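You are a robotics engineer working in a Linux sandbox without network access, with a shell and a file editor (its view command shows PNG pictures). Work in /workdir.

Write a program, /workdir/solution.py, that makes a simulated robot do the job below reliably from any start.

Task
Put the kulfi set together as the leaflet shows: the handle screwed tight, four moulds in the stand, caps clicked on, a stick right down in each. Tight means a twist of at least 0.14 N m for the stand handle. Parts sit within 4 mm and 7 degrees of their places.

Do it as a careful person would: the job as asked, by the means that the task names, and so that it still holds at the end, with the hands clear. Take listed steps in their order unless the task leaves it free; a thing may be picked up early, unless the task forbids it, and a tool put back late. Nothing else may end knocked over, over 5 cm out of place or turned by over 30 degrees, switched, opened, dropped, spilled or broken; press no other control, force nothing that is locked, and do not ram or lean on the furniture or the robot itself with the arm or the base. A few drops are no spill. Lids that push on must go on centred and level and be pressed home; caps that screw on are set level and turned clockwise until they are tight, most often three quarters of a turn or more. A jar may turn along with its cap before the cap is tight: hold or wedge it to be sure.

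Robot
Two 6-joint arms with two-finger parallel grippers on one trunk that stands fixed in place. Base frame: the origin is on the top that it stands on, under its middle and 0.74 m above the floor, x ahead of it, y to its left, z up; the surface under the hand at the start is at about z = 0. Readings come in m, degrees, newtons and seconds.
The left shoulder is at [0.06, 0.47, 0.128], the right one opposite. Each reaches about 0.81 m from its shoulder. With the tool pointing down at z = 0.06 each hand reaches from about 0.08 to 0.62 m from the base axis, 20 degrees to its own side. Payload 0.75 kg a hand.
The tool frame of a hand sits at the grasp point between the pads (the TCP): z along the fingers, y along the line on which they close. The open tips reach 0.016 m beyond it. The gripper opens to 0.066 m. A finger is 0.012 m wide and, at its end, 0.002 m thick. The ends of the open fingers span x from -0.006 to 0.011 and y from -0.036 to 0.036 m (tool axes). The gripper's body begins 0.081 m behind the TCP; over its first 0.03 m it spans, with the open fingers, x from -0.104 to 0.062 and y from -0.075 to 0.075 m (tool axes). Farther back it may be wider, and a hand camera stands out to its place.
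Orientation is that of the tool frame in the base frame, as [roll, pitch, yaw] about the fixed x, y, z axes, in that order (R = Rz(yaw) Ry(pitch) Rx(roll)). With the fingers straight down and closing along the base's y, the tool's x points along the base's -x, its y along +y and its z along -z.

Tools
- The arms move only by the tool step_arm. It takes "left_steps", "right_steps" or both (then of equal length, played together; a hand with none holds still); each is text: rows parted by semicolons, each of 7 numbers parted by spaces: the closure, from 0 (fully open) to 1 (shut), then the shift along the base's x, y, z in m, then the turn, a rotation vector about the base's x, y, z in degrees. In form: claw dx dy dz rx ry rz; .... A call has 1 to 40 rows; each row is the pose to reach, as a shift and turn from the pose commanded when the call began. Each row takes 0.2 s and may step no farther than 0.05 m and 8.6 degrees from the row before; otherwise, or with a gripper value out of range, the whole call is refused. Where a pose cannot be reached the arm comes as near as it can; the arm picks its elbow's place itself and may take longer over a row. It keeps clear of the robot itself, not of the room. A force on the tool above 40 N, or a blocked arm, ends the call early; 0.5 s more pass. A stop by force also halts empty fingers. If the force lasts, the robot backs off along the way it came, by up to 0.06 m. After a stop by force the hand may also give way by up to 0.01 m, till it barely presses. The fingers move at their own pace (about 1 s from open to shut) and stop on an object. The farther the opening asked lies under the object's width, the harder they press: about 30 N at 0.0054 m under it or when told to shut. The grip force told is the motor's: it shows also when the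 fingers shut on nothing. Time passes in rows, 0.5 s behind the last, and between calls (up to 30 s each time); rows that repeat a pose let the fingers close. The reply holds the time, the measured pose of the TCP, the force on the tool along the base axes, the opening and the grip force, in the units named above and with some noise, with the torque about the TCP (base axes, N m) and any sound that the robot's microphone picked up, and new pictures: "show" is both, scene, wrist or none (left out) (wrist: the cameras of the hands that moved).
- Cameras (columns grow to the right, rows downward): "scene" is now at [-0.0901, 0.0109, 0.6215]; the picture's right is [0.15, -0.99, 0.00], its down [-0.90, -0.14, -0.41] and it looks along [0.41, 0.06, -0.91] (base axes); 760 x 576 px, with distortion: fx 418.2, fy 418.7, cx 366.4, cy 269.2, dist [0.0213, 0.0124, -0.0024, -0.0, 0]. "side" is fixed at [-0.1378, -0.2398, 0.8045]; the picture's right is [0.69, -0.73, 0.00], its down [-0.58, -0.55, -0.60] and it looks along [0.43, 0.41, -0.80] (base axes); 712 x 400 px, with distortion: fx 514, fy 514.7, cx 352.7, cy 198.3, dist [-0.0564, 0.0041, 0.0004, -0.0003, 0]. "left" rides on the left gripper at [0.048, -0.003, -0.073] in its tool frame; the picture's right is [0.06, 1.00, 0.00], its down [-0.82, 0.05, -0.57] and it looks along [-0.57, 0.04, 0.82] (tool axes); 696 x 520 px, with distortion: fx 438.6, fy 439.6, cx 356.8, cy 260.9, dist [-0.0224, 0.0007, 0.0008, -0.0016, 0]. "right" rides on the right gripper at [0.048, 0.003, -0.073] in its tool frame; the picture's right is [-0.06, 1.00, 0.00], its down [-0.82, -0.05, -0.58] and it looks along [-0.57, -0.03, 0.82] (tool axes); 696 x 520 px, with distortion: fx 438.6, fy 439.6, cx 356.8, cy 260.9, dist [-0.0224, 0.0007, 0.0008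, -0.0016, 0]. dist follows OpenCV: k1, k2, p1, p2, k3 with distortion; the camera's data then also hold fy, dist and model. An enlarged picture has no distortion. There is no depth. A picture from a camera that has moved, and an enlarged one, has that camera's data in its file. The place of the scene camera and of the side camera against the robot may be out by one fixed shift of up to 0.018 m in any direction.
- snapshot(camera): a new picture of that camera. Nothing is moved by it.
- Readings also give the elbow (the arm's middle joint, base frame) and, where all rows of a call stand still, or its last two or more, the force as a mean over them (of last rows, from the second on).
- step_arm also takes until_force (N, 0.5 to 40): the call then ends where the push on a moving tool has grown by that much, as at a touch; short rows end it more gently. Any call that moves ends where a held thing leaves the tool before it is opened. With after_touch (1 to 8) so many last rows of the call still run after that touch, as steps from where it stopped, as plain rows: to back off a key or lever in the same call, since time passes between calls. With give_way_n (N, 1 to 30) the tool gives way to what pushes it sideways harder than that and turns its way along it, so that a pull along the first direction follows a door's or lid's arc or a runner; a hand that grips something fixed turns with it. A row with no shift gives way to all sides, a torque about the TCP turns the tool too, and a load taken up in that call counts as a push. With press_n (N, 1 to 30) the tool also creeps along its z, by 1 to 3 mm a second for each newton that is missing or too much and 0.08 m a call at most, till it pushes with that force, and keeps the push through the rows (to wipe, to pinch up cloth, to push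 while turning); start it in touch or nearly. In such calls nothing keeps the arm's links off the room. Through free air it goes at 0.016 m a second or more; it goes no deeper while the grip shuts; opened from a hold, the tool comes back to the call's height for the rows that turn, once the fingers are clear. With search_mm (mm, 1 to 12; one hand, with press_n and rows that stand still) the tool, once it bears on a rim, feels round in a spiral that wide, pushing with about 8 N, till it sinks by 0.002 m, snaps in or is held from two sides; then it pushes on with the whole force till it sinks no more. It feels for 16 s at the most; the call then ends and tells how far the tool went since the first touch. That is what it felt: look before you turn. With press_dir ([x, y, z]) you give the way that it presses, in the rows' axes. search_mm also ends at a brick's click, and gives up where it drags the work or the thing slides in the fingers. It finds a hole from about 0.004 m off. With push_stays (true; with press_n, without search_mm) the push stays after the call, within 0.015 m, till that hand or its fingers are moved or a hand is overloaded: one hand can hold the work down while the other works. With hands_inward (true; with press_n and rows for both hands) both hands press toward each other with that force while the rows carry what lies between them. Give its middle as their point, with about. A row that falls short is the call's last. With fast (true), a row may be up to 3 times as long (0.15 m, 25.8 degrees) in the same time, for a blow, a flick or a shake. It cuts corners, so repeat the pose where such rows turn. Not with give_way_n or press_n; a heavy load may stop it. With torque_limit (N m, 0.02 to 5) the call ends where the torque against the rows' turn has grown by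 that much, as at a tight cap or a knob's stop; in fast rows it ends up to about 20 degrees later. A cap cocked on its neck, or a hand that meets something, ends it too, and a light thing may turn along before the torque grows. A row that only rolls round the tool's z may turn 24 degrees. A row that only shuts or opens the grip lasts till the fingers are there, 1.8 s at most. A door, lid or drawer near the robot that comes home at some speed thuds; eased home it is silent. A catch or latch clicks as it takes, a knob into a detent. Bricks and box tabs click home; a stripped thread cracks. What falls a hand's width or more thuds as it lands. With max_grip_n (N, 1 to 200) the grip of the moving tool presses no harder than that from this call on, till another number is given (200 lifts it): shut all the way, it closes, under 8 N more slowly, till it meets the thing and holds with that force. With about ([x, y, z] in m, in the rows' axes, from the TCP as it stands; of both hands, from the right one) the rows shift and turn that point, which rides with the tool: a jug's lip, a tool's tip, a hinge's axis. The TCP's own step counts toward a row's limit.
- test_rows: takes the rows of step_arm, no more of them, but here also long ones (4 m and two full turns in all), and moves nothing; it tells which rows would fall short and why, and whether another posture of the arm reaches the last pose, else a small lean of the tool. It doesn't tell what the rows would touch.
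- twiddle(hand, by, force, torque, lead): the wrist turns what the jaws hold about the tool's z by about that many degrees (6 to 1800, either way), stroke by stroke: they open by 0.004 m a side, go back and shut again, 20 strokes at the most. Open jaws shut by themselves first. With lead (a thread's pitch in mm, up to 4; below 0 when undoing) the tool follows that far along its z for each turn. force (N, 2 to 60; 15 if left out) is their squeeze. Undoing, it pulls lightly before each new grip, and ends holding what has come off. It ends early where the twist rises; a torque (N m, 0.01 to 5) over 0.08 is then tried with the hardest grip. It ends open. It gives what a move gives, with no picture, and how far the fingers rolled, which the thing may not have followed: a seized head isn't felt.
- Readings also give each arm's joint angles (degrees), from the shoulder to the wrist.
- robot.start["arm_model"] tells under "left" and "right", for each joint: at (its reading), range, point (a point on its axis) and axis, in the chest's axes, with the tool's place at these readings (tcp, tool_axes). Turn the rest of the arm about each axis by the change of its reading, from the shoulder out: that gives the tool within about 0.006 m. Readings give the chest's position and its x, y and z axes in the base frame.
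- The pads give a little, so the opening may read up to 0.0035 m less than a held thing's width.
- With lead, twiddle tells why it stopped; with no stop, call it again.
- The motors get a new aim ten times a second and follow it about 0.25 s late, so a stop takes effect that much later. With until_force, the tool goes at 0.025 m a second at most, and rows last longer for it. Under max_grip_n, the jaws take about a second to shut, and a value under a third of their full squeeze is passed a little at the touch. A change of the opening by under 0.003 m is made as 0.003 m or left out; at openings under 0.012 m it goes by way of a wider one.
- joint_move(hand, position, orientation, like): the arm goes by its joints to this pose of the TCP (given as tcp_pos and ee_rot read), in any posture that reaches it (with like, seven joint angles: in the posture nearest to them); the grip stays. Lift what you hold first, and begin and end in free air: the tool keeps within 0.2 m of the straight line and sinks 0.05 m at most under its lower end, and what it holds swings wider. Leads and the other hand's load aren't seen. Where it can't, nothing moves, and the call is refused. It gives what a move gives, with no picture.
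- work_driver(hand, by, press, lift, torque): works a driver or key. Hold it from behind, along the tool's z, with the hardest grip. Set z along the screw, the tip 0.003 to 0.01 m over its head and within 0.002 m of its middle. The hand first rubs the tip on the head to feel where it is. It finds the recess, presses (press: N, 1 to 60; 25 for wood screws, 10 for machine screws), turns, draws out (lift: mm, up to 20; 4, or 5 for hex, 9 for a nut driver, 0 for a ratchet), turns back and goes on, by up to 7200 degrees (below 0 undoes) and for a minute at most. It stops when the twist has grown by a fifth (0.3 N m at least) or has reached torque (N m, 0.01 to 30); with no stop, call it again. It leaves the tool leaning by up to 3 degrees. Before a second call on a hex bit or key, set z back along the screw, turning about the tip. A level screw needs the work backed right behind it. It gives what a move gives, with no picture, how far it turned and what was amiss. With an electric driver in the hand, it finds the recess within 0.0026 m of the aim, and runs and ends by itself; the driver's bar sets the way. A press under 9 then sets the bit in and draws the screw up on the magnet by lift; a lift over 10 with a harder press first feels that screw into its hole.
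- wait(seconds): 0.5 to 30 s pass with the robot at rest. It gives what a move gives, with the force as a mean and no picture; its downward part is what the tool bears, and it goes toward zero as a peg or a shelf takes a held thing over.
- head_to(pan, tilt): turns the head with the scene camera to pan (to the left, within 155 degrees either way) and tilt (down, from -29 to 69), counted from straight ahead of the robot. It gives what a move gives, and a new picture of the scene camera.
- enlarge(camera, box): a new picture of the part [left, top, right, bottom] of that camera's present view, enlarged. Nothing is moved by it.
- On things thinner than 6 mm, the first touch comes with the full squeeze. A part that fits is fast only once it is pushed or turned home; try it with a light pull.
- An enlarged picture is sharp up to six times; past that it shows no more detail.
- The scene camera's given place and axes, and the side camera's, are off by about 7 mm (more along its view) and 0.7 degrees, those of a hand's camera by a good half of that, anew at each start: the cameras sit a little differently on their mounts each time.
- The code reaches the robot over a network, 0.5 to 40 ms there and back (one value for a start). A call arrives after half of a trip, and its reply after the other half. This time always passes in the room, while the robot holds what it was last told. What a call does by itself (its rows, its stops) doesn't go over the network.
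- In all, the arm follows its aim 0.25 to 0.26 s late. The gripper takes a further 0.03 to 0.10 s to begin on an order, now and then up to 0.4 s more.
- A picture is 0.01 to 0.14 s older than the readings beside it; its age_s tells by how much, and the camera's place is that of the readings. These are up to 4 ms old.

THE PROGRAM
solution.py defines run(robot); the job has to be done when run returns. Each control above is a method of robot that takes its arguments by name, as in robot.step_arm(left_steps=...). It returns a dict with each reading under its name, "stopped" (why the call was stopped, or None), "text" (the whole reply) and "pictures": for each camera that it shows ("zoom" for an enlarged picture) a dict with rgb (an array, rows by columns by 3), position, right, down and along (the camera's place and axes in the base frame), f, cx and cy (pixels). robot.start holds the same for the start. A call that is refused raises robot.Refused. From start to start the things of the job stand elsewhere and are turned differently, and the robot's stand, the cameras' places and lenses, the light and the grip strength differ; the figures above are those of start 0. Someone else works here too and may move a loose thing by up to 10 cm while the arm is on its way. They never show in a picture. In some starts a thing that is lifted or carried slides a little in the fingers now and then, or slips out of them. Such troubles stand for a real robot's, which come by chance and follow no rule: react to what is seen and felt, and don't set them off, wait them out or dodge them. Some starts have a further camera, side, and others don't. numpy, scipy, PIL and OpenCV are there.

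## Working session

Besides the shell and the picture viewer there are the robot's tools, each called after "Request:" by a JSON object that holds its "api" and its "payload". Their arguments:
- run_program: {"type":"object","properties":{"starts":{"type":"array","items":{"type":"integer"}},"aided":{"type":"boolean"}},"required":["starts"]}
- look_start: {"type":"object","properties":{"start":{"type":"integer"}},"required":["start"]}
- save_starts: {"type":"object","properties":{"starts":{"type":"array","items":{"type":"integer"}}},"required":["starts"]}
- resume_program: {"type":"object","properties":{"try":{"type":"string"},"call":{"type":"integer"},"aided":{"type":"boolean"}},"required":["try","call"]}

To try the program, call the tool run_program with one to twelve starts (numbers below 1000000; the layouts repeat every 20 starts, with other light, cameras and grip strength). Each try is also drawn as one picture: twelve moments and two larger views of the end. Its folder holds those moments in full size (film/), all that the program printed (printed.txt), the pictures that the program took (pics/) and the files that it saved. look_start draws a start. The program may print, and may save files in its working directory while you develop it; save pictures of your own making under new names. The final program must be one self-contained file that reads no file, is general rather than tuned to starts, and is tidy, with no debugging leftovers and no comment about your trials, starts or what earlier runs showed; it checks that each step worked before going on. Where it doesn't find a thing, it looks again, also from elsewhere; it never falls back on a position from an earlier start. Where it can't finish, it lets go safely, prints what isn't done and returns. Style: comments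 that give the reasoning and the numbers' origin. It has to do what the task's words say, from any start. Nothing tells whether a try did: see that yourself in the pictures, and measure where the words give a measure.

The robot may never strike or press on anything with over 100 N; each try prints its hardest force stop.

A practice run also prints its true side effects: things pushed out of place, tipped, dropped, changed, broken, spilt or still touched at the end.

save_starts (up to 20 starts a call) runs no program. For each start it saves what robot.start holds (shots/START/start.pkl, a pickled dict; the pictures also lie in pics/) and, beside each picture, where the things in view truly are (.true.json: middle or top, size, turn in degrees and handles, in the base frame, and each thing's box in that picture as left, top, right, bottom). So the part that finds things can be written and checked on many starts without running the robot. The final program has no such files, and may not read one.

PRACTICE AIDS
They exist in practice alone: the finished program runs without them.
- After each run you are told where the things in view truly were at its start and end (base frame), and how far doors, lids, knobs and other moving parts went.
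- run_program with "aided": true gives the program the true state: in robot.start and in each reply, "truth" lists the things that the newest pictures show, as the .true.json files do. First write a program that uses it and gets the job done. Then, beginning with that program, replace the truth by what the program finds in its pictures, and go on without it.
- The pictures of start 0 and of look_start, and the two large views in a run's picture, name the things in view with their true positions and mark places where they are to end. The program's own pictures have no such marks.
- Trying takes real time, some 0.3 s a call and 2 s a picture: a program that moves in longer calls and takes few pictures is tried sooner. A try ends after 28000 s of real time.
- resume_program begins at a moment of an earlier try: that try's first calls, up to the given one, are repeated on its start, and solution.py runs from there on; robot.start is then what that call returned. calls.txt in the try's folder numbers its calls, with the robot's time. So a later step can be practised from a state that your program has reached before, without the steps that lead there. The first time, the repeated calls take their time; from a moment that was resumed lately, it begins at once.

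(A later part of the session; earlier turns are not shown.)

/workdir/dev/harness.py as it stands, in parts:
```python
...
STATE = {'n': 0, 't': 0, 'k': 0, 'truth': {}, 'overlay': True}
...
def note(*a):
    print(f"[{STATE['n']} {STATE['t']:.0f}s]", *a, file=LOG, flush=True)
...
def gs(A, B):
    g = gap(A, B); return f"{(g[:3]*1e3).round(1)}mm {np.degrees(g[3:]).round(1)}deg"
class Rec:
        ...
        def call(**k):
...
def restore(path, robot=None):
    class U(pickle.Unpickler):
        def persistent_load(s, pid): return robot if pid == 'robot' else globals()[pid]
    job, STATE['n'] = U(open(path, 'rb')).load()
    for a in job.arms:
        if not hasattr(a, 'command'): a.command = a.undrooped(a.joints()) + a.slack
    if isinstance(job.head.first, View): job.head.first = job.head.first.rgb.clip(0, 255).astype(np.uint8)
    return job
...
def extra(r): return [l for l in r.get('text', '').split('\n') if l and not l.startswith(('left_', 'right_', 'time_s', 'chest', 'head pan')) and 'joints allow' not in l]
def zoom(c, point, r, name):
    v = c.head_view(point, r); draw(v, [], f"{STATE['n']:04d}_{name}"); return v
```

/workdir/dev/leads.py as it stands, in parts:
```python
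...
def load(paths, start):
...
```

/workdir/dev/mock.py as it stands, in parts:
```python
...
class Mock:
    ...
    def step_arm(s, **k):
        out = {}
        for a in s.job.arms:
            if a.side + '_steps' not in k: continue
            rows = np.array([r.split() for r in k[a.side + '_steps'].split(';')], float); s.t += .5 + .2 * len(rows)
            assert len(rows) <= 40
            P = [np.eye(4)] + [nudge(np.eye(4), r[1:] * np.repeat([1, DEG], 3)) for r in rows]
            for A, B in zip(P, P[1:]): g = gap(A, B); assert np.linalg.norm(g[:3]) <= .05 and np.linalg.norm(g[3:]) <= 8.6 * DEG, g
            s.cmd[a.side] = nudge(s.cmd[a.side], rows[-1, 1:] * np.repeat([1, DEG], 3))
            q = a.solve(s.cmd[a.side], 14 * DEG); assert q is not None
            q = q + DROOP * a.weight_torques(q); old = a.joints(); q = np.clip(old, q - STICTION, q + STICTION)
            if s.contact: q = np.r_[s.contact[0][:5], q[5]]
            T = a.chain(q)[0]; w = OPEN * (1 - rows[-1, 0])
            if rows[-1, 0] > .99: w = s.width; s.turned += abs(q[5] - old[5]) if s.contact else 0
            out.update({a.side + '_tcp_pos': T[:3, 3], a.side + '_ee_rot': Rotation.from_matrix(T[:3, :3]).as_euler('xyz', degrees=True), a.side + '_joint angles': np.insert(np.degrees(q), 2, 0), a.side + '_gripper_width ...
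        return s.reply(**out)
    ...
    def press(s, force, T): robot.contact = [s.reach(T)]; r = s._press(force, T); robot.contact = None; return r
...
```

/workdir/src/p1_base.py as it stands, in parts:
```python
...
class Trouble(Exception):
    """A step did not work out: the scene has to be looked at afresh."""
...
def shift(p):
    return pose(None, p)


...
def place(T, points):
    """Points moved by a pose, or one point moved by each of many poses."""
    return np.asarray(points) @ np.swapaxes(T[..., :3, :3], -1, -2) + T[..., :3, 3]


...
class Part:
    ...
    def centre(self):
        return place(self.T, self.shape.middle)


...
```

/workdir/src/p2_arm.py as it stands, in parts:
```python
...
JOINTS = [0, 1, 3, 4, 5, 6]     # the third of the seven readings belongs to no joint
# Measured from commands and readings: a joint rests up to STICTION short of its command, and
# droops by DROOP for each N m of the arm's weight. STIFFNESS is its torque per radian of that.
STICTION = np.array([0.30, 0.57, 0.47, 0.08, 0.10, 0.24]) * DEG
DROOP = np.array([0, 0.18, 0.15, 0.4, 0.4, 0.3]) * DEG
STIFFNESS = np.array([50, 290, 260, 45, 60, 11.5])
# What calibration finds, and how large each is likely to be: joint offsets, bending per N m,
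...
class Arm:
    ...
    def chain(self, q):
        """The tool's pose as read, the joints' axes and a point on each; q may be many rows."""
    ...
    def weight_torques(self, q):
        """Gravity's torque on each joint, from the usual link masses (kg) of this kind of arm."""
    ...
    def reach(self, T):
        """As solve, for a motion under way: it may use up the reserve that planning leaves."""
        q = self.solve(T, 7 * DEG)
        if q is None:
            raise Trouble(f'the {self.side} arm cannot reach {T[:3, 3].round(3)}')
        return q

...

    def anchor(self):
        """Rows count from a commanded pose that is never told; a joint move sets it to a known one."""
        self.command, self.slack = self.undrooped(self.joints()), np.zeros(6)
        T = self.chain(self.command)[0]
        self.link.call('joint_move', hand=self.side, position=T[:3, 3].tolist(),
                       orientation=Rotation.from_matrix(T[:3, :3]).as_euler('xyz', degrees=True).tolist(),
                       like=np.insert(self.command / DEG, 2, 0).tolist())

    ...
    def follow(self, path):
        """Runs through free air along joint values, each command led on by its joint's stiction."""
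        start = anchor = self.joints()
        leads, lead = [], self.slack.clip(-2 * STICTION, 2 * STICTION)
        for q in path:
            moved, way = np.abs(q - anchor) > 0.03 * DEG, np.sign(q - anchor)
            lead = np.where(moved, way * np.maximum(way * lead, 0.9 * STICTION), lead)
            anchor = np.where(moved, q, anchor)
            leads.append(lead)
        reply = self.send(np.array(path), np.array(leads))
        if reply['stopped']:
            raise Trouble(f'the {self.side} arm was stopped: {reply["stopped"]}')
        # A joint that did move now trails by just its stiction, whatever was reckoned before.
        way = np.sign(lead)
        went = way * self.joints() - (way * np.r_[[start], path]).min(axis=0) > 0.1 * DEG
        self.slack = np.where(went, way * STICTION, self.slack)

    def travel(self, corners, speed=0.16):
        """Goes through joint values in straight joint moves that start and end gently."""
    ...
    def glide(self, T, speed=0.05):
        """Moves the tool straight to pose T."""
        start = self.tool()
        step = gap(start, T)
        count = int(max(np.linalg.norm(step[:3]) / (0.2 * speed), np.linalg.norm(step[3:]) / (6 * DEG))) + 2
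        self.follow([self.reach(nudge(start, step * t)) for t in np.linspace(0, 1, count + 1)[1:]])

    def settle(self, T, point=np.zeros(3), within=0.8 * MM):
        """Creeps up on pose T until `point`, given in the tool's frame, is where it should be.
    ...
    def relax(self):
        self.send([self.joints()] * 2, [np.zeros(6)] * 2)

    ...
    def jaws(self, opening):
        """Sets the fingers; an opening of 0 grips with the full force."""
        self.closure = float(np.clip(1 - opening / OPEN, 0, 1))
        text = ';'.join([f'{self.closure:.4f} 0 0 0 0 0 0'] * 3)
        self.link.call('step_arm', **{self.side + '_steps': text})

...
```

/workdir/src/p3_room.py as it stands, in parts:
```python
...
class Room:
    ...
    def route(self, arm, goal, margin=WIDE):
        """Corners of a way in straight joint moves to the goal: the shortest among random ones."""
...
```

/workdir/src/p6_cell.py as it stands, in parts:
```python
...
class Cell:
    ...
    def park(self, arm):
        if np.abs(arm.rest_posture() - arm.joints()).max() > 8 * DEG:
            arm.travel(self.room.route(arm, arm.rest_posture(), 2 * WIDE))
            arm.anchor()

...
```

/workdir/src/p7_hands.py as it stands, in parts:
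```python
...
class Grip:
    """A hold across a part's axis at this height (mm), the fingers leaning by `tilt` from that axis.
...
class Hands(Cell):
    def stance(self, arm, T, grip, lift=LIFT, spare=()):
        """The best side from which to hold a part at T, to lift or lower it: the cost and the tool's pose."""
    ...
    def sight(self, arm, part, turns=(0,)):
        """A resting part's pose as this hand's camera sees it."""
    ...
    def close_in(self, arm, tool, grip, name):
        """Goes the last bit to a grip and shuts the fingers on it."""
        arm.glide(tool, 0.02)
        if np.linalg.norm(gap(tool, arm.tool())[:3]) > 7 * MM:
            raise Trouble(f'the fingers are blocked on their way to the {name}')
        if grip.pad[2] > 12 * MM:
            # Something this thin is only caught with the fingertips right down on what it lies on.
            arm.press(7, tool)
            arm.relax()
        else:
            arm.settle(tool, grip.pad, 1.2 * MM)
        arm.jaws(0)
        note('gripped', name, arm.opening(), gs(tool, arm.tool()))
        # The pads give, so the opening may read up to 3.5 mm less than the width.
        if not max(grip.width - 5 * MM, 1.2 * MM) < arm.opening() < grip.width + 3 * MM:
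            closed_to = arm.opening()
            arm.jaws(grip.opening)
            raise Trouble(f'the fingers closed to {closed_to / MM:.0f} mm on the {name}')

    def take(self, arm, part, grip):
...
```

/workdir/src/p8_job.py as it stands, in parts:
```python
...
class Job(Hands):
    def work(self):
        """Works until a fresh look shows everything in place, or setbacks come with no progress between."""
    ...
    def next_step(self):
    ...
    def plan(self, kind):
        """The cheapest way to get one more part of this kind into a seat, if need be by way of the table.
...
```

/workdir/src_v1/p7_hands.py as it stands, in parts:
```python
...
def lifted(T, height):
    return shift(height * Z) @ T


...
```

```bash
cd /workdir && python - <<'E'
p='src/p2_arm.py'; s=open(p).read()
s=s.replace("""# Measured from commands and readings: a joint rests up to STICTION short of its command, and
# droops by DROOP for each N m of the arm's weight. STIFFNESS is its torque per radian of that.
STICTION = np.array([0.30, 0.57, 0.47, 0.08, 0.10, 0.24]) * DEG
DROOP = np.array([0, 0.18, 0.15, 0.4, 0.4, 0.3]) * DEG
""","""# Measured from commands and readings: a joint rests up to STICTION short of its command. For each
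# N m of the arm's weight on it, that grows by BINDING and the joint droops by DROOP.
STICTION = np.array([0.30, 0.05, 0.20, 0.08, 0.10, 0.24]) * DEG
BINDING = np.array([0, 0.095, 0.095, 0, 0, 0]) * DEG
DROOP = np.array([0, 0.175, 0.16, 0.8, 0.4, 0.3]) * DEG
# A joint's torque (N m) per radian that its command leads it.
""")
s=s.replace("""    def anchor(self):""","""    def stiction(self, q):
        return STICTION + BINDING * np.abs(self.weight_torques(q))

    def anchor(self):""")
s=s.replace("""        leads, lead = [], self.slack.clip(-2 * STICTION, 2 * STICTION)
        for q in path:
            moved, way = np.abs(q - anchor) > 0.03 * DEG, np.sign(q - anchor)
            lead = np.where(moved, way * np.maximum(way * lead, 0.9 * STICTION), lead)
""","""        leads, lead = [], self.slack.clip(-1.6 * self.stiction(start), 1.6 * self.stiction(start))
        for q, stiction in zip(path, self.stiction(np.array(path))):
            moved, way = np.abs(q - anchor) > 0.03 * DEG, np.sign(q - anchor)
            lead = np.where(moved, way * (way * lead).clip(0.9 * stiction, 1.6 * stiction), lead)
""")
s=s.replace("self.slack = np.where(went, way * STICTION, self.slack)","self.slack = np.where(went, way * stiction, self.slack)")
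open(p,'w').write(s)
p='dev/mock.py'; s=open(p).read()
s=s.replace("np.clip(old, q - STICTION, q + STICTION)","np.clip(old, q - a.stiction(q), q + a.stiction(q))")
open(p,'w').write(s)
p='src/p7_hands.py'; s=open(p).read()
s=s.replace("""        if np.linalg.norm(gap(tool, arm.tool())[:3]) > 7 * MM:
            raise Trouble(f'the fingers are blocked on their way to the {name}')
        if grip.pad[2] > 12 * MM:""","""        if grip.pad[2] > 12 * MM:""")
s=s.replace("""            arm.settle(tool, grip.pad, 1.2 * MM)
        arm.jaws(0)""","""            arm.settle(tool, grip.pad, 1.2 * MM)
        if np.linalg.norm(place(tool, grip.pad) - place(arm.tool(), grip.pad)) > 6 * MM:
            raise Trouble(f'the fingers are blocked on their way to the {name}')
        arm.jaws(0)""")
open(p,'w').write(s)
E
cat > solution.py <<'E'
import sys; sys.path.insert(0,'/workdir/dev')
from harness import *
def truth(c, kind):
    c.link.call('snapshot', camera='scene')
    note('truth', [(t['centre'], t['tilt']) for t in STATE['truth'] if kind in t['name']])
def run(robot):
    job = restore('/workdir/runs/019_start0/ck_519.pkl', Rec(robot))
    job.next_step()
    st = next(p for p in job.room.all('stick') if p.seat is not None)
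    arm = job.arms[1]
    truth(job, 'stick')
    # push on the stick's top with the shut fingers' ends
    grip = Grip(138.4, 20, 0, play=0, pad=(5, 0, 15), back=40)
    cost, tool = job.stance(arm, st.T, grip, spare=[st]); note(cost)
    arm.jaws(0); job.go(arm, arm.reach(tool @ grip.back))
    st.T = job.sight(arm, st); st.T[2, 3] = 0.005; tool = grip.tool(st.T, tool)
    arm.glide(lifted(tool, .006)); arm.settle(lifted(tool, .006), grip.pad)
    for force in (8, 14, 20, 26, 32):
        r = arm.press(force, tool); note('press', force, gs(tool, arm.tool()), r['right_contact_force'], extra(r), r['stopped'])
        zoom(job, st.centre() + .04 * Z, .06, 'push')
    arm.relax(); arm.glide(lifted(tool, .04)); job.park(arm); truth(job, 'stick')
    # drop the next stick on its way
    cost, part, T, arm, grip, goal = job.plan('stick')
    job.take(arm, part, grip)
    way = job.room.route(arm, arm.reach(shift([0, .09, .02]) @ arm.tool())); arm.travel(way)
    arm.jaws(0.02); arm.jaws(0); job.link.call('wait', seconds=1)
    truth(job, 'stick')
    job.work()
E
```

```text
(no output)
```

Request:
{"api": "resume_program", "payload": {"try": "019_start0", "call": 519, "aided": true}}

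```text
start 0: the program ran to its end; ended at 1320 s after 325 calls; force stops 0; side effects: none; picture: runs/021_start0/film.png
truly, at the start (base frame, m): kulfi stand middle [0.313, 0.115, 0.032], turned -74.0 degrees; kulfi mould middle [0.246, 0.375, 0.03], turned -90.0 degrees; kulfi stick middle [0.215, -0.18, 0.072], turned -90.0 degrees; kulfi mould middle [0.246, 0.295, 0.03], turned -90.0 degrees; kulfi stick middle [0.259, -0.182, 0.072], turned -90.0 degrees; kulfi mould middle [0.374, 0.375, 0.03], turned -90.0 degrees; kulfi stick middle [0.303, -0.18, 0.072], turned -90.0 degrees; kulfi mould middle [0.374, 0.295, 0.03], turned -90.0 degrees; kulfi stick middle [0.35, -0.18, 0.072], turned -90.0 degrees; mould cap middle [0.217, -0.045, 0.015], turned -90.0 degrees; mould cap middle [0.279, -0.1, 0.015], turned -90.0 degrees; mould cap middle [0.341, -0.045, 0.015], turned -90.0 degrees; mould cap middle [0.403, -0.1, 0.015], turned -90.0 degrees; stand handle middle [0.408, -0.18, 0.065], turned -90.0 degrees; cap tray middle [0.31, -0.115, 0.018], turned -90.0 degrees; mould tray middle [0.31, 0.335, 0.013], turned -90.0 degrees
truly, at the end (base frame, m): kulfi stand middle [0.308, 0.12, 0.032], turned -90.0 degrees; kulfi mould middle [0.343, 0.155, 0.048], turned 167.0 degrees; kulfi stick middle [0.272, 0.156, 0.076], turned -69.0 degrees; kulfi mould middle [0.344, 0.084, 0.048], turned 19.0 degrees; kulfi stick middle [0.343, 0.084, 0.076], turned -122.0 degrees; kulfi mould middle [0.271, 0.085, 0.048], turned -99.0 degrees; kulfi stick middle [0.315, -0.124, 0.026], turned -130.0 degrees; kulfi mould middle [0.272, 0.156, 0.048], turned -89.0 degrees; kulfi stick middle [0.271, 0.085, 0.076], turned -143.0 degrees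; mould cap middle [0.272, 0.156, 0.093], turned 24.0 degrees; mould cap middle [0.344, 0.084, 0.093], turned 19.0 degrees; mould cap middle [0.343, 0.155, 0.093], turned -124.0 degrees; mould cap middle [0.271, 0.085, 0.093], turned -33.0 degrees; stand handle middle [0.308, 0.12, 0.115], turned 170.0 degrees; roti cloth middle [0.156, 0.831, 0.013], its own corners [[0.08, 0.836, 0.001], [0.156, 0.878, 0.001], [0.282, 0.882, 0.001], [0.169, 0.78, 0.001]], 30% lying open
Looking again: the stick sits askew.
Looking again: the stick is not where it was.
Looking again: the stick is not where it was.
Looking again: the stick is not where it was.
Looking again: the stick is not where it was.
Looking again: the stick is not where it was.
Looking again: the stick is not where it was.
Looking again: the stick is not where it was.
Looking again: the fingers closed to 0 mm on the stick.
Looking again: the stick is not where it was.
Looking again: the left hand cannot get at the stick.
Not done: 1 x stick
```

```bash
cd /workdir && grep -v 'checkpoint\|seek [lcmh]\|seated\|down' runs/021_start0/log.txt | cut -c1-230 | head -150
```

```text
[519 0s] PLAN stick 0.7 (349.1,-178.5,4.0) z(-0.1,-0.2,1.00) right 45 0
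[522 828s] sight stick 0.81 [-0.2  1.8 -0.2]mm [0.1 0.3 0. ]deg
[524 830s] sight stick 0.79 [0.1 0.5 0.3]mm [ 0.2 -0.  -0. ]deg
[527 834s] gripped stick 0.0034 [ 0.2  0.6 -1.7]mm [0.2 0.1 0.1]deg
[529 836s] in hand stick 0.82 [-2.   0.2  2.2]mm [-0.1 -1.2  0.1]deg 0.0036
[531 842s] in hand stick 0.83 [ 3.2  0.2 -2.8]mm [-0.1  1.7  0.1]deg 0.0036
[532 842s] cap by head 0.81 [-0.8 -0.3  0. ]mm [ 0.1 -0.2 -0. ]deg
[532 842s] stick by head 0.86 [ 0.6 -1.1  0. ]mm [-0.1 -0.   0. ]deg
[553 867s] landed [-1.3  0.9  2.8]mm [0.3 0.4 0.2]deg
[556 871s] sight stick 0.81 [-0.3 -1.3  0.3]mm [-0.1 -0.2 -0. ]deg
[556 871s] placed [-2.6  0.2  3.1]mm [  0.6   0.5 -60.3]deg
[557 871s] truth [([0.214, -0.18, 0.072], 0), ([0.259, -0.18, 0.072], 0), ([0.304, -0.18, 0.072], 0), ([0.276, 0.081, 0.076], 0)]
[557 871s] 1.07096928447642
[560 876s] sight stick 0.8 [-0.8  0.9  0.4]mm [-0.3 -0.1  0. ]deg
[565 881s] press 8 [-0.3 -1.   1.7]mm [ 0.2 -0.1 -0.2]deg [4.2, 11.6, 10.1] [] None
[567 882s] press 14 [-0.7 -2.4  1.6]mm [-0.1 -0.  -0.2]deg [1.7, 2.9, 13.5] [] None
[569 884s] press 20 [-0.5 -3.2  1.4]mm [-0.4 -0.1 -0.2]deg [2.1, 4.9, 17.7] [] None
[571 885s] press 26 [-0.1 -3.4  1.3]mm [-0.4 -0.2 -0.2]deg [3.3, 7.3, 23.7] [] None
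[573 886s] press 32 [ 0.  -4.8  1.1]mm [-0.8 -0.2 -0. ]deg [-1.8, -5.4, 24.6] [] None
[579 897s] truth [([0.214, -0.18, 0.072], 0), ([0.259, -0.18, 0.072], 0), ([0.304, -0.18, 0.072], 0), ([0.276, 0.082, 0.076], 0)]
[582 910s] sight stick 0.8 [0.7 4.4 0.3]mm [-0.3  0.8  0.1]deg
[584 912s] sight stick 0.81 [ 0.8 -3.3  0.2]mm [ 0.7  0.3 -0.1]deg
[587 916s] gripped stick 0.0036 [ 0.5  1.5 -1.1]mm [ 0.2  0.3 -0.2]deg
[589 918s] in hand stick 0.81 [-0.2 -0.9  0.9]mm [ 0.2 -0.3 -0.3]deg 0.0036
[594 924s] truth [([0.214, -0.18, 0.072], 0), ([0.259, -0.18, 0.072], 0), ([0.316, -0.124, 0.026], 73), ([0.276, 0.082, 0.076], 0)]
[602 931s] stand 0.79 (311.5,117.9,-0.4) z(-0.3,-0.0,1.00)
[602 931s] seek stick 0.76 (213.2,-179.7,4.1) z(0.0,-0.1,1.00)
[602 931s] seek stick 0.75 (258.4,-179.5,4.0) z(-0.1,-0.1,1.00)
[602 931s] seek stick 0.39 (305.8,-180.2,4.0) z(-0.2,-0.6,1.00)
[602 931s] seek stick 0.28 (350.5,-180.4,4.1) z(0.2,0.4,1.00)
[602 931s] seek stick 0.78 (213.0,-179.6,4.2) z(0.1,-0.1,1.00)
[602 931s] seek stick 0.78 (259.9,-180.1,3.4) z(-0.5,-0.0,1.00)
[602 931s] seek stick 0.42 (349.7,82.5,5.3) z(0.2,0.0,1.00)
[602 931s] seek stick 0.48 (350.5,148.4,4.9) z(0.4,-1.3,1.00)
[602 931s] seek stick 0.52 (277.4,150.3,5.0) z(0.5,-1.4,1.00)
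[602 931s] seek stick 0.8 (440.5,250.2,5.6) z(-1.4,57.3,0.02)
[603 931s] vs truth stand[-3, 1, -1] mould[-4, 1, 0] stick[-1, 0, 0] mould[-3, 1, 0] stick[-1, 0, 0] mould[-2, 1, 0] stick[-58, -56, 46] mould[-2, 2, 0] stick[-2, 1, -3] cap[-2, 2, 0] cap[-3, 1, 0] cap[-4, 1, 0] cap[-2, 1, 0] hand
[603 931s] PLAN stick 0.9 (258.4,-179.5,4.0) z(-0.1,-0.1,1.00) right 45 1
[606 947s] sight stick 0.81 [-0.3  1.8 -1. ]mm [0.1 0.4 0. ]deg
[608 948s] sight stick 0.82 [-0.5  2.4  0. ]mm [ 0.2  0.  -0. ]deg
[611 953s] gripped stick 0.0032 [-1.   0.9 -0.2]mm [ 0.3  0.3 -0.5]deg
[613 955s] in hand stick 0.82 [ 2.3 -2.1 -3.1]mm [ 0.6  1.6 -0.6]deg 0.0032
[615 958s] in hand stick 0.81 [-0.1  0.4  0.2]mm [-0.1 -0.2  0.1]deg 0.0035
[616 958s] cap by head 0.78 [0.1 0.4 0. ]mm [-0.  -0.1 -0. ]deg
[616 958s] stick by head 0.83 [ 1.5 -2.1  0.1]mm [ 0.9 -0.1 -0. ]deg
[638 984s] landed [-0.2 -1.2  3.4]mm [-0.1 -0.3  0.3]deg
[641 988s] sight stick 0.8 [-2.2 -0.3  1.2]mm [ 0.   1.1 -0.1]deg
[641 988s] placed [-1.8 -1.8  4.6]mm [ -0.3   0.7 -19.9]deg
[641 988s] PLAN stick 1.1 (213.2,-179.7,4.1) z(0.0,-0.1,1.00) left 60 3
[646 1006s] sight stick 0.82 [-1.9 -0.  -0.4]mm [ 0.2 -0.   0. ]deg
[648 1007s] sight stick 0.82 [0.6 0.5 0. ]mm [-0. -0. -0.]deg
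[653 1014s] gripped stick 0.0035 [-0.7 -0.5  0.8]mm [-0.  -0.3  0.2]deg
[655 1015s] in hand stick 0.83 [-0.1  0.7  0.3]mm [-0.2 -0.   0.3]deg 0.0035
[657 1020s] in hand stick 0.84 [-0.8 -0.   1.3]mm [-0.  -0.6  0. ]deg 0.0032
[658 1020s] cap by head 0.8 [-0.8 -1.   0. ]mm [ 0.1 -0.2  0. ]deg
[658 1020s] stick by head 0.83 [1.  1.6 0.1]mm [ 0.4 -0.3 -0. ]deg
[670 1037s] landed [ 0.9 -1.1  2.4]mm [ 0.  -0.2 -0.3]deg
[673 1040s] sight stick 0.82 [-1.2  0.5  0.1]mm [0.1 0.7 0.2]deg
[673 1040s] placed [ 0.  -0.6  2.5]mm [0.1 0.5 0.2]deg
[673 1040s] PLAN stick 4.9 (440.5,250.2,5.6) z(-1.4,57.3,0.02) left 65 2
[676 1050s] sight stick 0.75 [-0.1  9.6  0.1]mm [-0.3  0.  -1.2]deg
[678 1052s] sight stick 0.63 [ 1.8 16.   0.1]mm [0.2 0.  0.2]deg
[680 1053s] sight stick 0.61 [0.8 0.5 0.1]mm [0.  0.  0.3]deg
[682 1055s] sight stick 0.71 [ 1.1 -4.  -0.2]mm [ 0.4  0.  -0.1]deg
[687 1062s] gripped stick 0.0025 [ 0.1 -0.4  0. ]mm [0.1 0.3 0.5]deg
[689 1063s] in hand stick 0.73 [-4.  -0.7  8.1]mm [-0.  -3.2 -0.1]deg 0.0029
[691 1072s] in hand stick 0.52 [ 0.2 -2.8  0.4]mm [ 0.7  0.2 -1.2]deg 0.003
[692 1072s] cap by head 0.76 [1.1 0.1 0. ]mm [0.2 0.1 0. ]deg
[692 1072s] stick by head 0.22 [2.1 5.4 0.3]mm [ 2.  -0.8 -0. ]deg
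[704 1089s] landed [2.4 4.3 0.3]mm [ 1. -1. -0.]deg
[707 1092s] sight stick 0.56 [-28.4 -19.6  -0. ]mm [-0.5 -0.4 -0.2]deg
[707 1092s] placed [-23.8 -13.   -0.1]mm [   0.3   -0.5 -109.3]deg
[707 1092s] TROUBLE the stick sits askew
[715 1100s] stand 0.79 (312.4,117.9,-2.5) z(0.1,0.1,1.00)
[715 1100s] seek stick 0.33 (214.2,-180.7,4.0) z(-0.3,-0.6,1.00)
[715 1100s] seek stick 0.34 (259.7,-181.3,4.0) z(-0.1,-0.3,1.00)
[715 1100s] seek stick 0.38 (308.0,-176.3,4.0) z(-0.2,-0.5,1.00)
[715 1100s] seek stick 0.34 (341.1,-175.3,3.1) z(-0.0,1.2,1.00)
[715 1100s] seek stick 0.46 (323.1,143.1,4.8) z(-1.4,-1.9,1.00)
[715 1100s] seek stick 0.6 (351.3,147.0,4.9) z(-0.0,-0.0,1.00)
[716 1100s] vs truth stand[-3, 1, -1] mould[-3, 2, 0] stick[-4, 2, -4] mould[-2, 1, 0] stick[-2, 1, -4] mould[-2, 1, 0] stick[32, 205, 46] mould[-3, 1, 0] stick[-2, 2, -3] cap[-3, 1, 0] cap[-2, 1, 0] cap[-3, 2, 0] cap[-2, 1, 0] ha
[716 1100s] PLAN stick 3.2 (351.3,147.0,4.9) z(-0.0,-0.0,1.00) left 45 2
[719 1117s] sight stick 0.41 [-0.5  0.4 -0.2]mm [-0.1 -0.2 -0. ]deg
[719 1117s] TROUBLE the stick is not where it was
[727 1124s] stand 0.79 (312.4,117.9,-2.5) z(0.1,0.1,1.00)
[727 1124s] seek stick 0.33 (214.1,-180.3,4.1) z(-0.4,-0.8,1.00)
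[727 1124s] seek stick 0.39 (257.5,-178.9,4.0) z(-0.7,-1.5,1.00)
[727 1124s] seek stick 0.39 (304.8,-180.2,4.0) z(-0.3,-0.8,1.00)
[727 1124s] seek stick 0.38 (339.9,-175.0,3.0) z(-0.1,1.1,1.00)
[727 1124s] seek stick 0.68 (351.8,140.5,4.6) z(-0.5,0.5,1.00)
[728 1124s] vs truth stand[-3, 1, -1] mould[-3, 2, 0] stick[-4, 2, -4] mould[-2, 1, 0] stick[-2, 1, -4] mould[-2, 1, 0] stick[32, 205, 46] mould[-3, 1, 0] stick[-2, 2, -3] cap[-3, 1, 0] cap[-2, 1, 0] cap[-3, 2, 0] cap[-2, 1, 0] ha
[728 1124s] PLAN stick 3.2 (351.8,140.5,4.6) z(-0.5,0.5,1.00) left 45 2
[731 1136s] sight stick 0.41 [-1.   1.3  0.2]mm [-0.1 -0.4  0. ]deg
[731 1136s] TROUBLE the stick is not where it was
[739 1144s] stand 0.79 (312.4,117.9,-2.5) z(0.1,0.1,1.00)
[739 1144s] seek stick 0.35 (213.4,-179.7,4.1) z(-0.6,-1.0,1.00)
[739 1144s] seek stick 0.38 (257.8,-178.9,4.0) z(-0.7,-1.4,1.00)
[739 1144s] seek stick 0.36 (304.5,-179.1,4.0) z(-0.4,-0.7,1.00)
[739 1144s] seek stick 0.38 (341.7,-175.6,3.2) z(-0.0,1.1,1.00)
[739 1144s] seek stick 0.71 (348.6,138.2,4.3) z(-0.8,0.7,1.00)
[740 1144s] vs truth stand[-3, 1, -1] mould[-3, 2, 0] stick[-4, 2, -4] mould[-2, 1, 0] stick[-2, 1, -4] mould[-2, 1, 0] stick[32, 205, 46] mould[-3, 1, 0] stick[-2, 2, -3] cap[-3, 1, 0] cap[-2, 1, 0] cap[-3, 2, 0] cap[-2, 1, 0] ha
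[740 1144s] PLAN stick 3.3 (348.6,138.2,4.3) z(-0.8,0.7,1.00) left 45 2
[743 1157s] sight stick 0.42 [ 0.8 -0.6  0.3]mm [-0.2 -0.6  0.1]deg
[743 1157s] TROUBLE the stick is not where it was
[751 1164s] stand 0.79 (312.4,117.9,-2.5) z(0.1,0.1,1.00)
[751 1164s] seek stick 0.36 (213.0,-179.0,4.1) z(-0.7,-1.3,1.00)
[751 1164s] seek stick 0.37 (259.4,-180.9,4.0) z(-0.2,-0.5,1.00)
[751 1164s] seek stick 0.38 (310.5,-177.7,4.2) z(-0.2,-0.6,1.00)
[751 1164s] seek stick 0.35 (340.4,-174.0,3.0) z(-0.3,0.7,1.00)
[751 1164s] seek stick 0.71 (349.5,137.9,4.0) z(-1.1,0.9,1.00)
[752 1164s] vs truth stand[-3, 1, -1] mould[-3, 2, 0] stick[-4, 2, -4] mould[-2, 1, 0] stick[-2, 1, -4] mould[-2, 1, 0] stick[32, 205, 46] mould[-3, 1, 0] stick[-2, 2, -3] cap[-3, 1, 0] cap[-2, 1, 0] cap[-3, 2, 0] cap[-2, 1, 0] ha
[752 1164s] PLAN stick 3.3 (349.5,137.9,4.0) z(-1.1,0.9,1.00) left 45 2
[755 1177s] sight stick 0.4 [-1.4  1.2 -0.3]mm [ 0.2  0.4 -0. ]deg
[755 1177s] TROUBLE the stick is not where it was
[763 1184s] stand 0.79 (312.3,117.9,-2.5) z(0.1,0.1,1.00)
[763 1184s] seek stick 0.33 (213.2,-179.6,4.1) z(-0.5,-1.0,1.00)
[763 1184s] seek stick 0.38 (258.3,-179.5,4.0) z(-0.5,-1.1,1.00)
[763 1184s] seek stick 0.36 (304.9,-179.6,4.0) z(-0.3,-0.6,1.00)
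[763 1184s] seek stick 0.36 (340.6,-174.8,3.0) z(-0.1,0.9,1.00)
[763 1184s] seek stick 0.69 (350.2,137.5,3.9) z(-1.4,1.1,1.00)
[764 1184s] vs truth stand[-3, 1, -1] mould[-3, 2, 0] stick[-4, 2, -4] mould[-2, 1, 0] stick[-2, 1, -3] mould[-2, 1, 0] stick[32, 205, 47] mould[-3, 1, 0] stick[-2, 2, -3] cap[-3, 1, 0] cap[-2, 1, 0] cap[-3, 2, 0] cap[-2, 1, 0] ha
[764 1184s] PLAN stick 3.3 (350.2,137.5,3.9) z(-1.4,1.1,1.00) left 45 2
[767 1196s] sight stick 0.43 [  4.4 -24.2  -0.5]mm [ 0.5  1.7 -0.5]deg
[767 1196s] TROUBLE the stick is not where it was
[775 1203s] stand 0.79 (312.4,117.9,-2.5) z(0.1,0.1,1.00)
[775 1203s] seek stick 0.33 (213.8,-180.1,4.1) z(-0.4,-0.9,1.00)
[775 1203s] seek stick 0.36 (258.5,-180.0,4.0) z(-0.4,-0.8,1.00)
[775 1203s] seek stick 0.38 (304.8,-180.1,4.0) z(-0.3,-0.7,1.00)
[775 1203s] seek stick 0.37 (339.5,-176.2,3.5) z(-0.4,-0.2,1.00)
[775 1203s] seek stick 0.67 (351.1,137.4,3.6) z(-1.6,1.2,1.00)
[776 1203s] vs truth stand[-3, 1, -1] mould[-3, 2, 0] stick[-4, 2, -4] mould[-2, 1, 0] stick[-2, 1, -3] mould[-2, 1, 0] stick[32, 205, 47] mould[-3, 1, 0] stick[-2, 2, -3] cap[-3, 1, 0] cap[-2, 1, 0] cap[-3, 2, 0] cap[-2, 1, 0] ha
[776 1203s] PLAN stick 3.3 (351.1,137.4,3.6) z(-1.6,1.2,1.00) left 45 2
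[779 1216s] sight stick 0.39 [-4.3 -1.6  0.7]mm [0.9 0.4 0.1]deg
[779 1216s] TROUBLE the stick is not where it was
[787 1223s] stand 0.79 (312.4,117.9,-2.5) z(0.1,0.1,1.00)
[787 1223s] seek stick 0.34 (213.7,-179.9,4.1) z(-0.4,-0.9,1.00)
[787 1223s] seek stick 0.37 (257.6,-178.9,4.0) z(-0.8,-1.5,1.00)
[787 1223s] seek stick 0.38 (310.1,-176.4,4.1) z(-0.6,-1.4,1.00)
[787 1223s] seek stick 0.37 (340.5,-174.5,3.1) z(-0.1,1.1,1.00)
[787 1223s] seek stick 0.68 (352.1,137.0,3.3) z(-1.9,1.4,1.00)
[788 1223s] vs truth stand[-3, 1, -1] mould[-3, 2, 0] stick[-4, 2, -4] mould[-2, 1, 0] stick[-2, 1, -4] mould[-2, 1, 0] stick[32, 205, 46] mould[-3, 1, 0] stick[-2, 2, -3] cap[-3, 1, 0] cap[-2, 1, 0] cap[-3, 2, 0] cap[-2, 1, 0] ha
[788 1223s] PLAN stick 3.3 (352.1,137.0,3.3) z(-1.9,1.4,1.00) left 45 2
[791 1236s] sight stick 0.38 [-4.1 -2.   0.7]mm [1.  0.2 0.3]deg
[791 1236s] TROUBLE the stick is not where it was
[799 1243s] stand 0.79 (312.4,117.9,-2.5) z(0.1,0.1,1.00)
[799 1243s] seek stick 0.31 (214.0,-180.3,4.1) z(-0.4,-0.8,1.00)
[799 1243s] seek stick 0.37 (258.7,-180.1,4.1) z(-0.3,-0.8,1.00)
[799 1243s] seek stick 0.39 (308.1,-176.8,3.9) z(-0.2,-0.4,1.00)
[799 1243s] seek stick 0.33 (344.9,-176.7,3.5) z(-0.1,0.6,1.00)
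[799 1243s] seek stick 0.61 (354.6,138.3,3.2) z(-1.9,1.4,1.00)
```

View /workdir/runs/021_start0/film.png

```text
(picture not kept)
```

```bash
cd /workdir && grep 'down' runs/021_start0/log.txt | cut -c1-130 | head -32; cat > dev/l3.py <<'E'
from leads import *
out, arms = load([('/workdir/runs/019_start0/all.pkl',519),('/workdir/runs/021_start0/all.pkl',9999)], 0)
for n,s,rows,q,c,w,q0,c0,F,g in out:
    if 532<=n<=546 or 616<=n<=631: print(n,s[0],rows,'dcmd',np.degrees(c-c0).round(2),'moved',np.degrees(q-q0).round(2),'lead',np.degrees(c+DROOP*w-q).round(2), (arms[s].chain(q)[0][:3,3]*1e3).round(1))
E
cd dev; python l3.py
```

```text
[545 856s] down 90 [ 0.3 -0.1 -1.2]mm [-0.3  0.1 -0.1]deg
[546 857s] down 75 [0.4 0.2 1.5]mm [ 0.1  0.  -0.2]deg
[547 859s] down 61 [0.3 0.2 0.6]mm [ 0.2 -0.1  0.1]deg
[548 860s] down 46 [ 0.1 -1.3 -0.2]mm [ 0.2 -0.  -0.3]deg
[549 862s] down 32 [-0.8  0.4  0.6]mm [-0.1  0.2  0.4]deg
[550 864s] down 17 [1.2 0.2 0.3]mm [-0.3 -0.  -0.2]deg
[551 865s] down 3 [ 1.2 -0.6 -0.1]mm [ 0.1 -0.2 -0.2]deg
[630 973s] down 90 [ 0.3 -1.2 -4.3]mm [-0.4  0.3  0.2]deg
[631 974s] down 75 [-0.1  0.2  0.3]mm [-0.  -0.1  0.2]deg
[632 976s] down 61 [ 0.1  1.3 -5.8]mm [-0.5  0.7 -0.1]deg
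[633 978s] down 46 [-0.8  0.1  3.5]mm [ 0.5 -0.2 -0. ]deg
[634 979s] down 32 [-0.4 -1.5  1.3]mm [ 0.2 -0.3  0. ]deg
[635 981s] down 17 [ 1.7  0.2 -1.2]mm [-0.2  0.2 -0.3]deg
[636 982s] down 3 [-0.2 -0.7  0.4]mm [ 0.1 -0.   0.1]deg
[662 1025s] down 90 [1.4 0.7 2. ]mm [ 0.2 -0.5  0.4]deg
[663 1027s] down 75 [ 0.8  1.  -0.6]mm [-0.  -0.1  0.1]deg
[664 1028s] down 61 [-1.8 -0.2  0.9]mm [-0.4  0.2 -0.1]deg
[665 1030s] down 46 [-0.6  0.9 -1.7]mm [-0.   0.1 -0. ]deg
[666 1032s] down 32 [-0.  -1.6  1.2]mm [ 0.3  0.  -0.3]deg
[667 1033s] down 17 [-0.3  0.8 -0.7]mm [-0.1 -0.1  0.4]deg
[668 1035s] down 3 [ 0.9 -1.   0. ]mm [ 0.2  0.2 -0.1]deg
[696 1077s] down 90 [-0.3 -0.4  3.4]mm [-0.4 -0.7 -0.1]deg
[697 1079s] down 75 [-0.6 -0.1  0.8]mm [-0.2  0.1 -0.3]deg
[698 1080s] down 61 [-0.   0.  -0.7]mm [-0.1  0.   0.1]deg
[699 1082s] down 46 [-0.6 -0.3  0.4]mm [ 0.1 -0.1  0. ]deg
[700 1083s] down 32 [-0.8  0.4 -0.1]mm [ 0.1  0.2 -0.1]deg
[701 1085s] down 17 [2.4 1.1 1.7]mm [ 0.  -0.2  0.1]deg
[702 1086s] down 3 [3.3 0.3 2.9]mm [-0.7 -0.5  0.5]deg
533 r 3 dcmd [ 0.96 -2.    4.92 -3.58 -3.57  3.99] moved [ 1.1  -0.71  4.08 -3.49 -3.73  4.11] lead [ 0.31 -0.48  0.26 -0.25 -0.08  0.4 ] [277.6  71.9 228.9]
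534 r 2 dcmd [-0.3   0.75 -0.56 -0.39  0.04  0.2 ] moved [ 0.03 -0.1   0.13 -0.42 -0.15  0.19] lead [-0.01  0.36 -0.44 -0.22  0.11  0.4 ] [278.2  71.7 229.8]
535 r 2 dcmd [ 0.03 -0.1   0.13 -0.14  0.11  0.13] moved [-0.   -0.01 -0.02 -0.03 -0.02 -0.  ] lead [ 0.02  0.27 -0.28 -0.34  0.24  0.53] [278.3  71.8 230.1]
536 r 2 dcmd [-0.   -0.01 -0.02 -0.11  0.14  0.11] moved [-0.01 -0.02 -0.   -0.49  0.02  0.31] lead [ 0.03  0.29 -0.3   0.05  0.36  0.33] [279.6  71.4 231.1]
537 r 2 dcmd [-0.01 -0.02 -0.    0.32  0.13 -0.17] moved [ 0.03  0.02 -0.21  0.72  0.58 -0.3 ] lead [-0.02  0.25 -0.1  -0.35 -0.08  0.45] [277.9  70.7 230.4]
538 r 2 dcmd [-0.35  0.83 -0.8   0.34 -0.16 -0.71] moved [-0.03  0.08 -0.09  0.   -0.29  0.01] lead [-0.33  1.   -0.8  -0.01  0.04 -0.27] [278.2  71.8 230.7]
539 r 2 dcmd [-0.09  0.1  -0.03  0.06  0.01 -0.16] moved [-0.01  0.14 -0.18 -0.13 -0.09 -0.01] lead [-0.42  0.97 -0.65  0.18  0.15 -0.42] [278.7  72.7 230.9]
540 r 2 dcmd [ 0.43 -0.75  0.57 -0.02  0.29 -0.13] moved [ 0.   -0.    0.    0.5   0.41 -0.81] lead [ 0.01  0.22 -0.09 -0.35  0.03  0.26] [277.6  71.7 229.5]
541 r 2 dcmd [ 0.   -0.    0.   -0.38 -0.06  0.49] moved [ 0.01 -0.02 -0.01 -0.81 -0.1   0.59] lead [ 0.    0.23 -0.08  0.08  0.07  0.16] [279.4  71.6 231.1]
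542 r 2 dcmd [-0.35  0.03  0.58  0.23 -0.11 -0.28] moved [-0.03  0.02  0.21 -0.01 -0.33  0.  ] lead [-0.32  0.24  0.3   0.32  0.29 -0.12] [279.5  72.  229.9]
543 r 2 dcmd [ 0.34 -0.02 -0.56  0.2   0.14  0.12] moved [ 0.01  0.01 -0.2   0.72  0.62 -0.3 ] lead [ 0.    0.2  -0.06 -0.2  -0.18  0.3 ] [278.   71.1 229.2]
544 r 2 dcmd [ 0.01  0.01 -0.2  -0.3  -0.22  0.25] moved [ 0.01 -0.04  0.01 -0.38 -0.39  0.1 ] lead [ 0.01  0.25 -0.27 -0.12 -0.01  0.45] [278.7  72.  230.7]
545 r 6 dcmd [-0.42  0.84  3.16 -0.97 -2.07  1.94] moved [-0.16  0.38  2.48 -0.82 -2.04  1.89] lead [-0.25  0.71  0.41 -0.27 -0.04  0.49] [280.   71.2 213.6]
546 r 5 dcmd [-0.01  0.11  2.48 -1.22 -2.4   1.95] moved [-0.01  0.19  2.08 -1.19 -2.08  2.01] lead [-0.25  0.63  0.8  -0.3  -0.37  0.43] [280.6  71.3 201.9]
617 r 4 dcmd [ 0.56  2.49 -2.23 -1.36  1.01  1.24] moved [ 0.27  3.18 -3.27 -1.42  1.43  1.31] lead [ 0.35  0.74 -0.11 -0.05 -0.25  0.05] [356.4  79.2 236.6]
618 r 2 dcmd [-0.3  -0.82  0.57  0.46  0.3  -0.14] moved [-0.    0.02 -0.09 -0.03  0.3   0.18] lead [ 0.06 -0.1   0.55  0.43 -0.25 -0.26] [355.9  78.8 236.5]
619 r 2 dcmd [-0.    0.02 -0.09  0.47  0.13 -0.25] moved [ 0.03  0.01 -0.03  0.62  0.46  0.  ] lead [ 0.02 -0.09  0.49  0.28 -0.58 -0.52] [353.1  79.1 236.8]
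620 r 2 dcmd [ 0.03  0.01 -0.03 -0.09 -0.24 -0.22] moved [ 0.02  0.01  0.04  0.29 -0.87 -0.4 ] lead [ 0.04 -0.09  0.41 -0.1   0.04 -0.34] [354.5  81.  238.3]
621 r 2 dcmd [ 0.02  0.01  0.04 -0.36  0.39  0.12] moved [-0.02 -0.02 -0.14 -0.28  0.97  0.01] lead [ 0.08 -0.06  0.59 -0.18 -0.53 -0.22] [353.1  79.  237.4]
622 r 2 dcmd [-0.02 -0.02 -0.14 -0.11 -0.25  0.14] moved [-0.    0.02  0.13 -0.2  -0.77 -0.06] lead [ 0.06 -0.1   0.32 -0.08 -0.   -0.02] [355.3  79.9 237.3]
623 r 2 dcmd [-0.    0.02  0.13  0.08  0.27  0.14] moved [ 0.   -0.06  0.59 -0.   -0.1   0.01] lead [ 0.05 -0.02 -0.13 -0.    0.37  0.11] [354.7  79.  233.9]
624 r 2 dcmd [ 0.43 -1.18  1.43 -0.24 -1.17  0.12] moved [ 0.03 -0.66  1.21  0.09 -0.98 -0.04] lead [ 0.45 -0.55  0.09 -0.32  0.19  0.28] [354.5  78.  234.1]
625 r 2 dcmd [ 0.14  0.01 -1.47 -0.02  0.42  0.07] moved [ 0.22  0.   -1.08 -0.27  0.52  0.13] lead [ 0.38 -0.55 -0.3  -0.08  0.09  0.22] [353.   79.6 240.5]
626 r 2 dcmd [ 0.01  0.01  1.33 -0.09 -0.27  0.07] moved [ 0.22 -0.04  0.18 -0.4  -0.29  0.36] lead [ 0.17 -0.51  0.85  0.23  0.12 -0.07] [352.2  80.3 239.5]
627 r 2 dcmd [-0.3   0.77 -0.57 -0.32  0.21  0.22] moved [-0.    0.05 -0.02  0.3   0.04  0.01] lead [-0.13  0.22  0.3  -0.38  0.28  0.13] [351.6  80.8 239.5]
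628 r 2 dcmd [-0.    0.05 -0.02 -0.54  0.17  0.19] moved [ 0.   -0.01  0.01 -0.71  0.72 -0.01] lead [-0.14  0.27  0.28 -0.21 -0.26  0.33] [351.3  78.5 237.2]
629 r 2 dcmd [ 0.   -0.01  0.01  0.05 -0.38  0.17] moved [-0.   -0.02  0.11 -0.48 -0.59  0.52] lead [-0.13  0.29  0.18  0.33 -0.05 -0.01] [353.6  78.6 237. ]
630 r 5 dcmd [-0.47 -0.93  3.87  2.14 -2.42 -2.98] moved [-0.35 -0.01  3.62  2.27 -2.4  -2.79] lead [-0.26 -0.63  0.43  0.19 -0.08 -0.2 ] [353.4  77.8 218.7]
631 r 4 dcmd [ 0.71 -0.18  2.42  0.81 -2.52 -1.4 ] moved [ 0.14 -0.08  2.17  0.81 -2.3  -1.52] lead [ 0.31 -0.73  0.67  0.19 -0.3  -0.08] [353.2  79.1 208.9]
```

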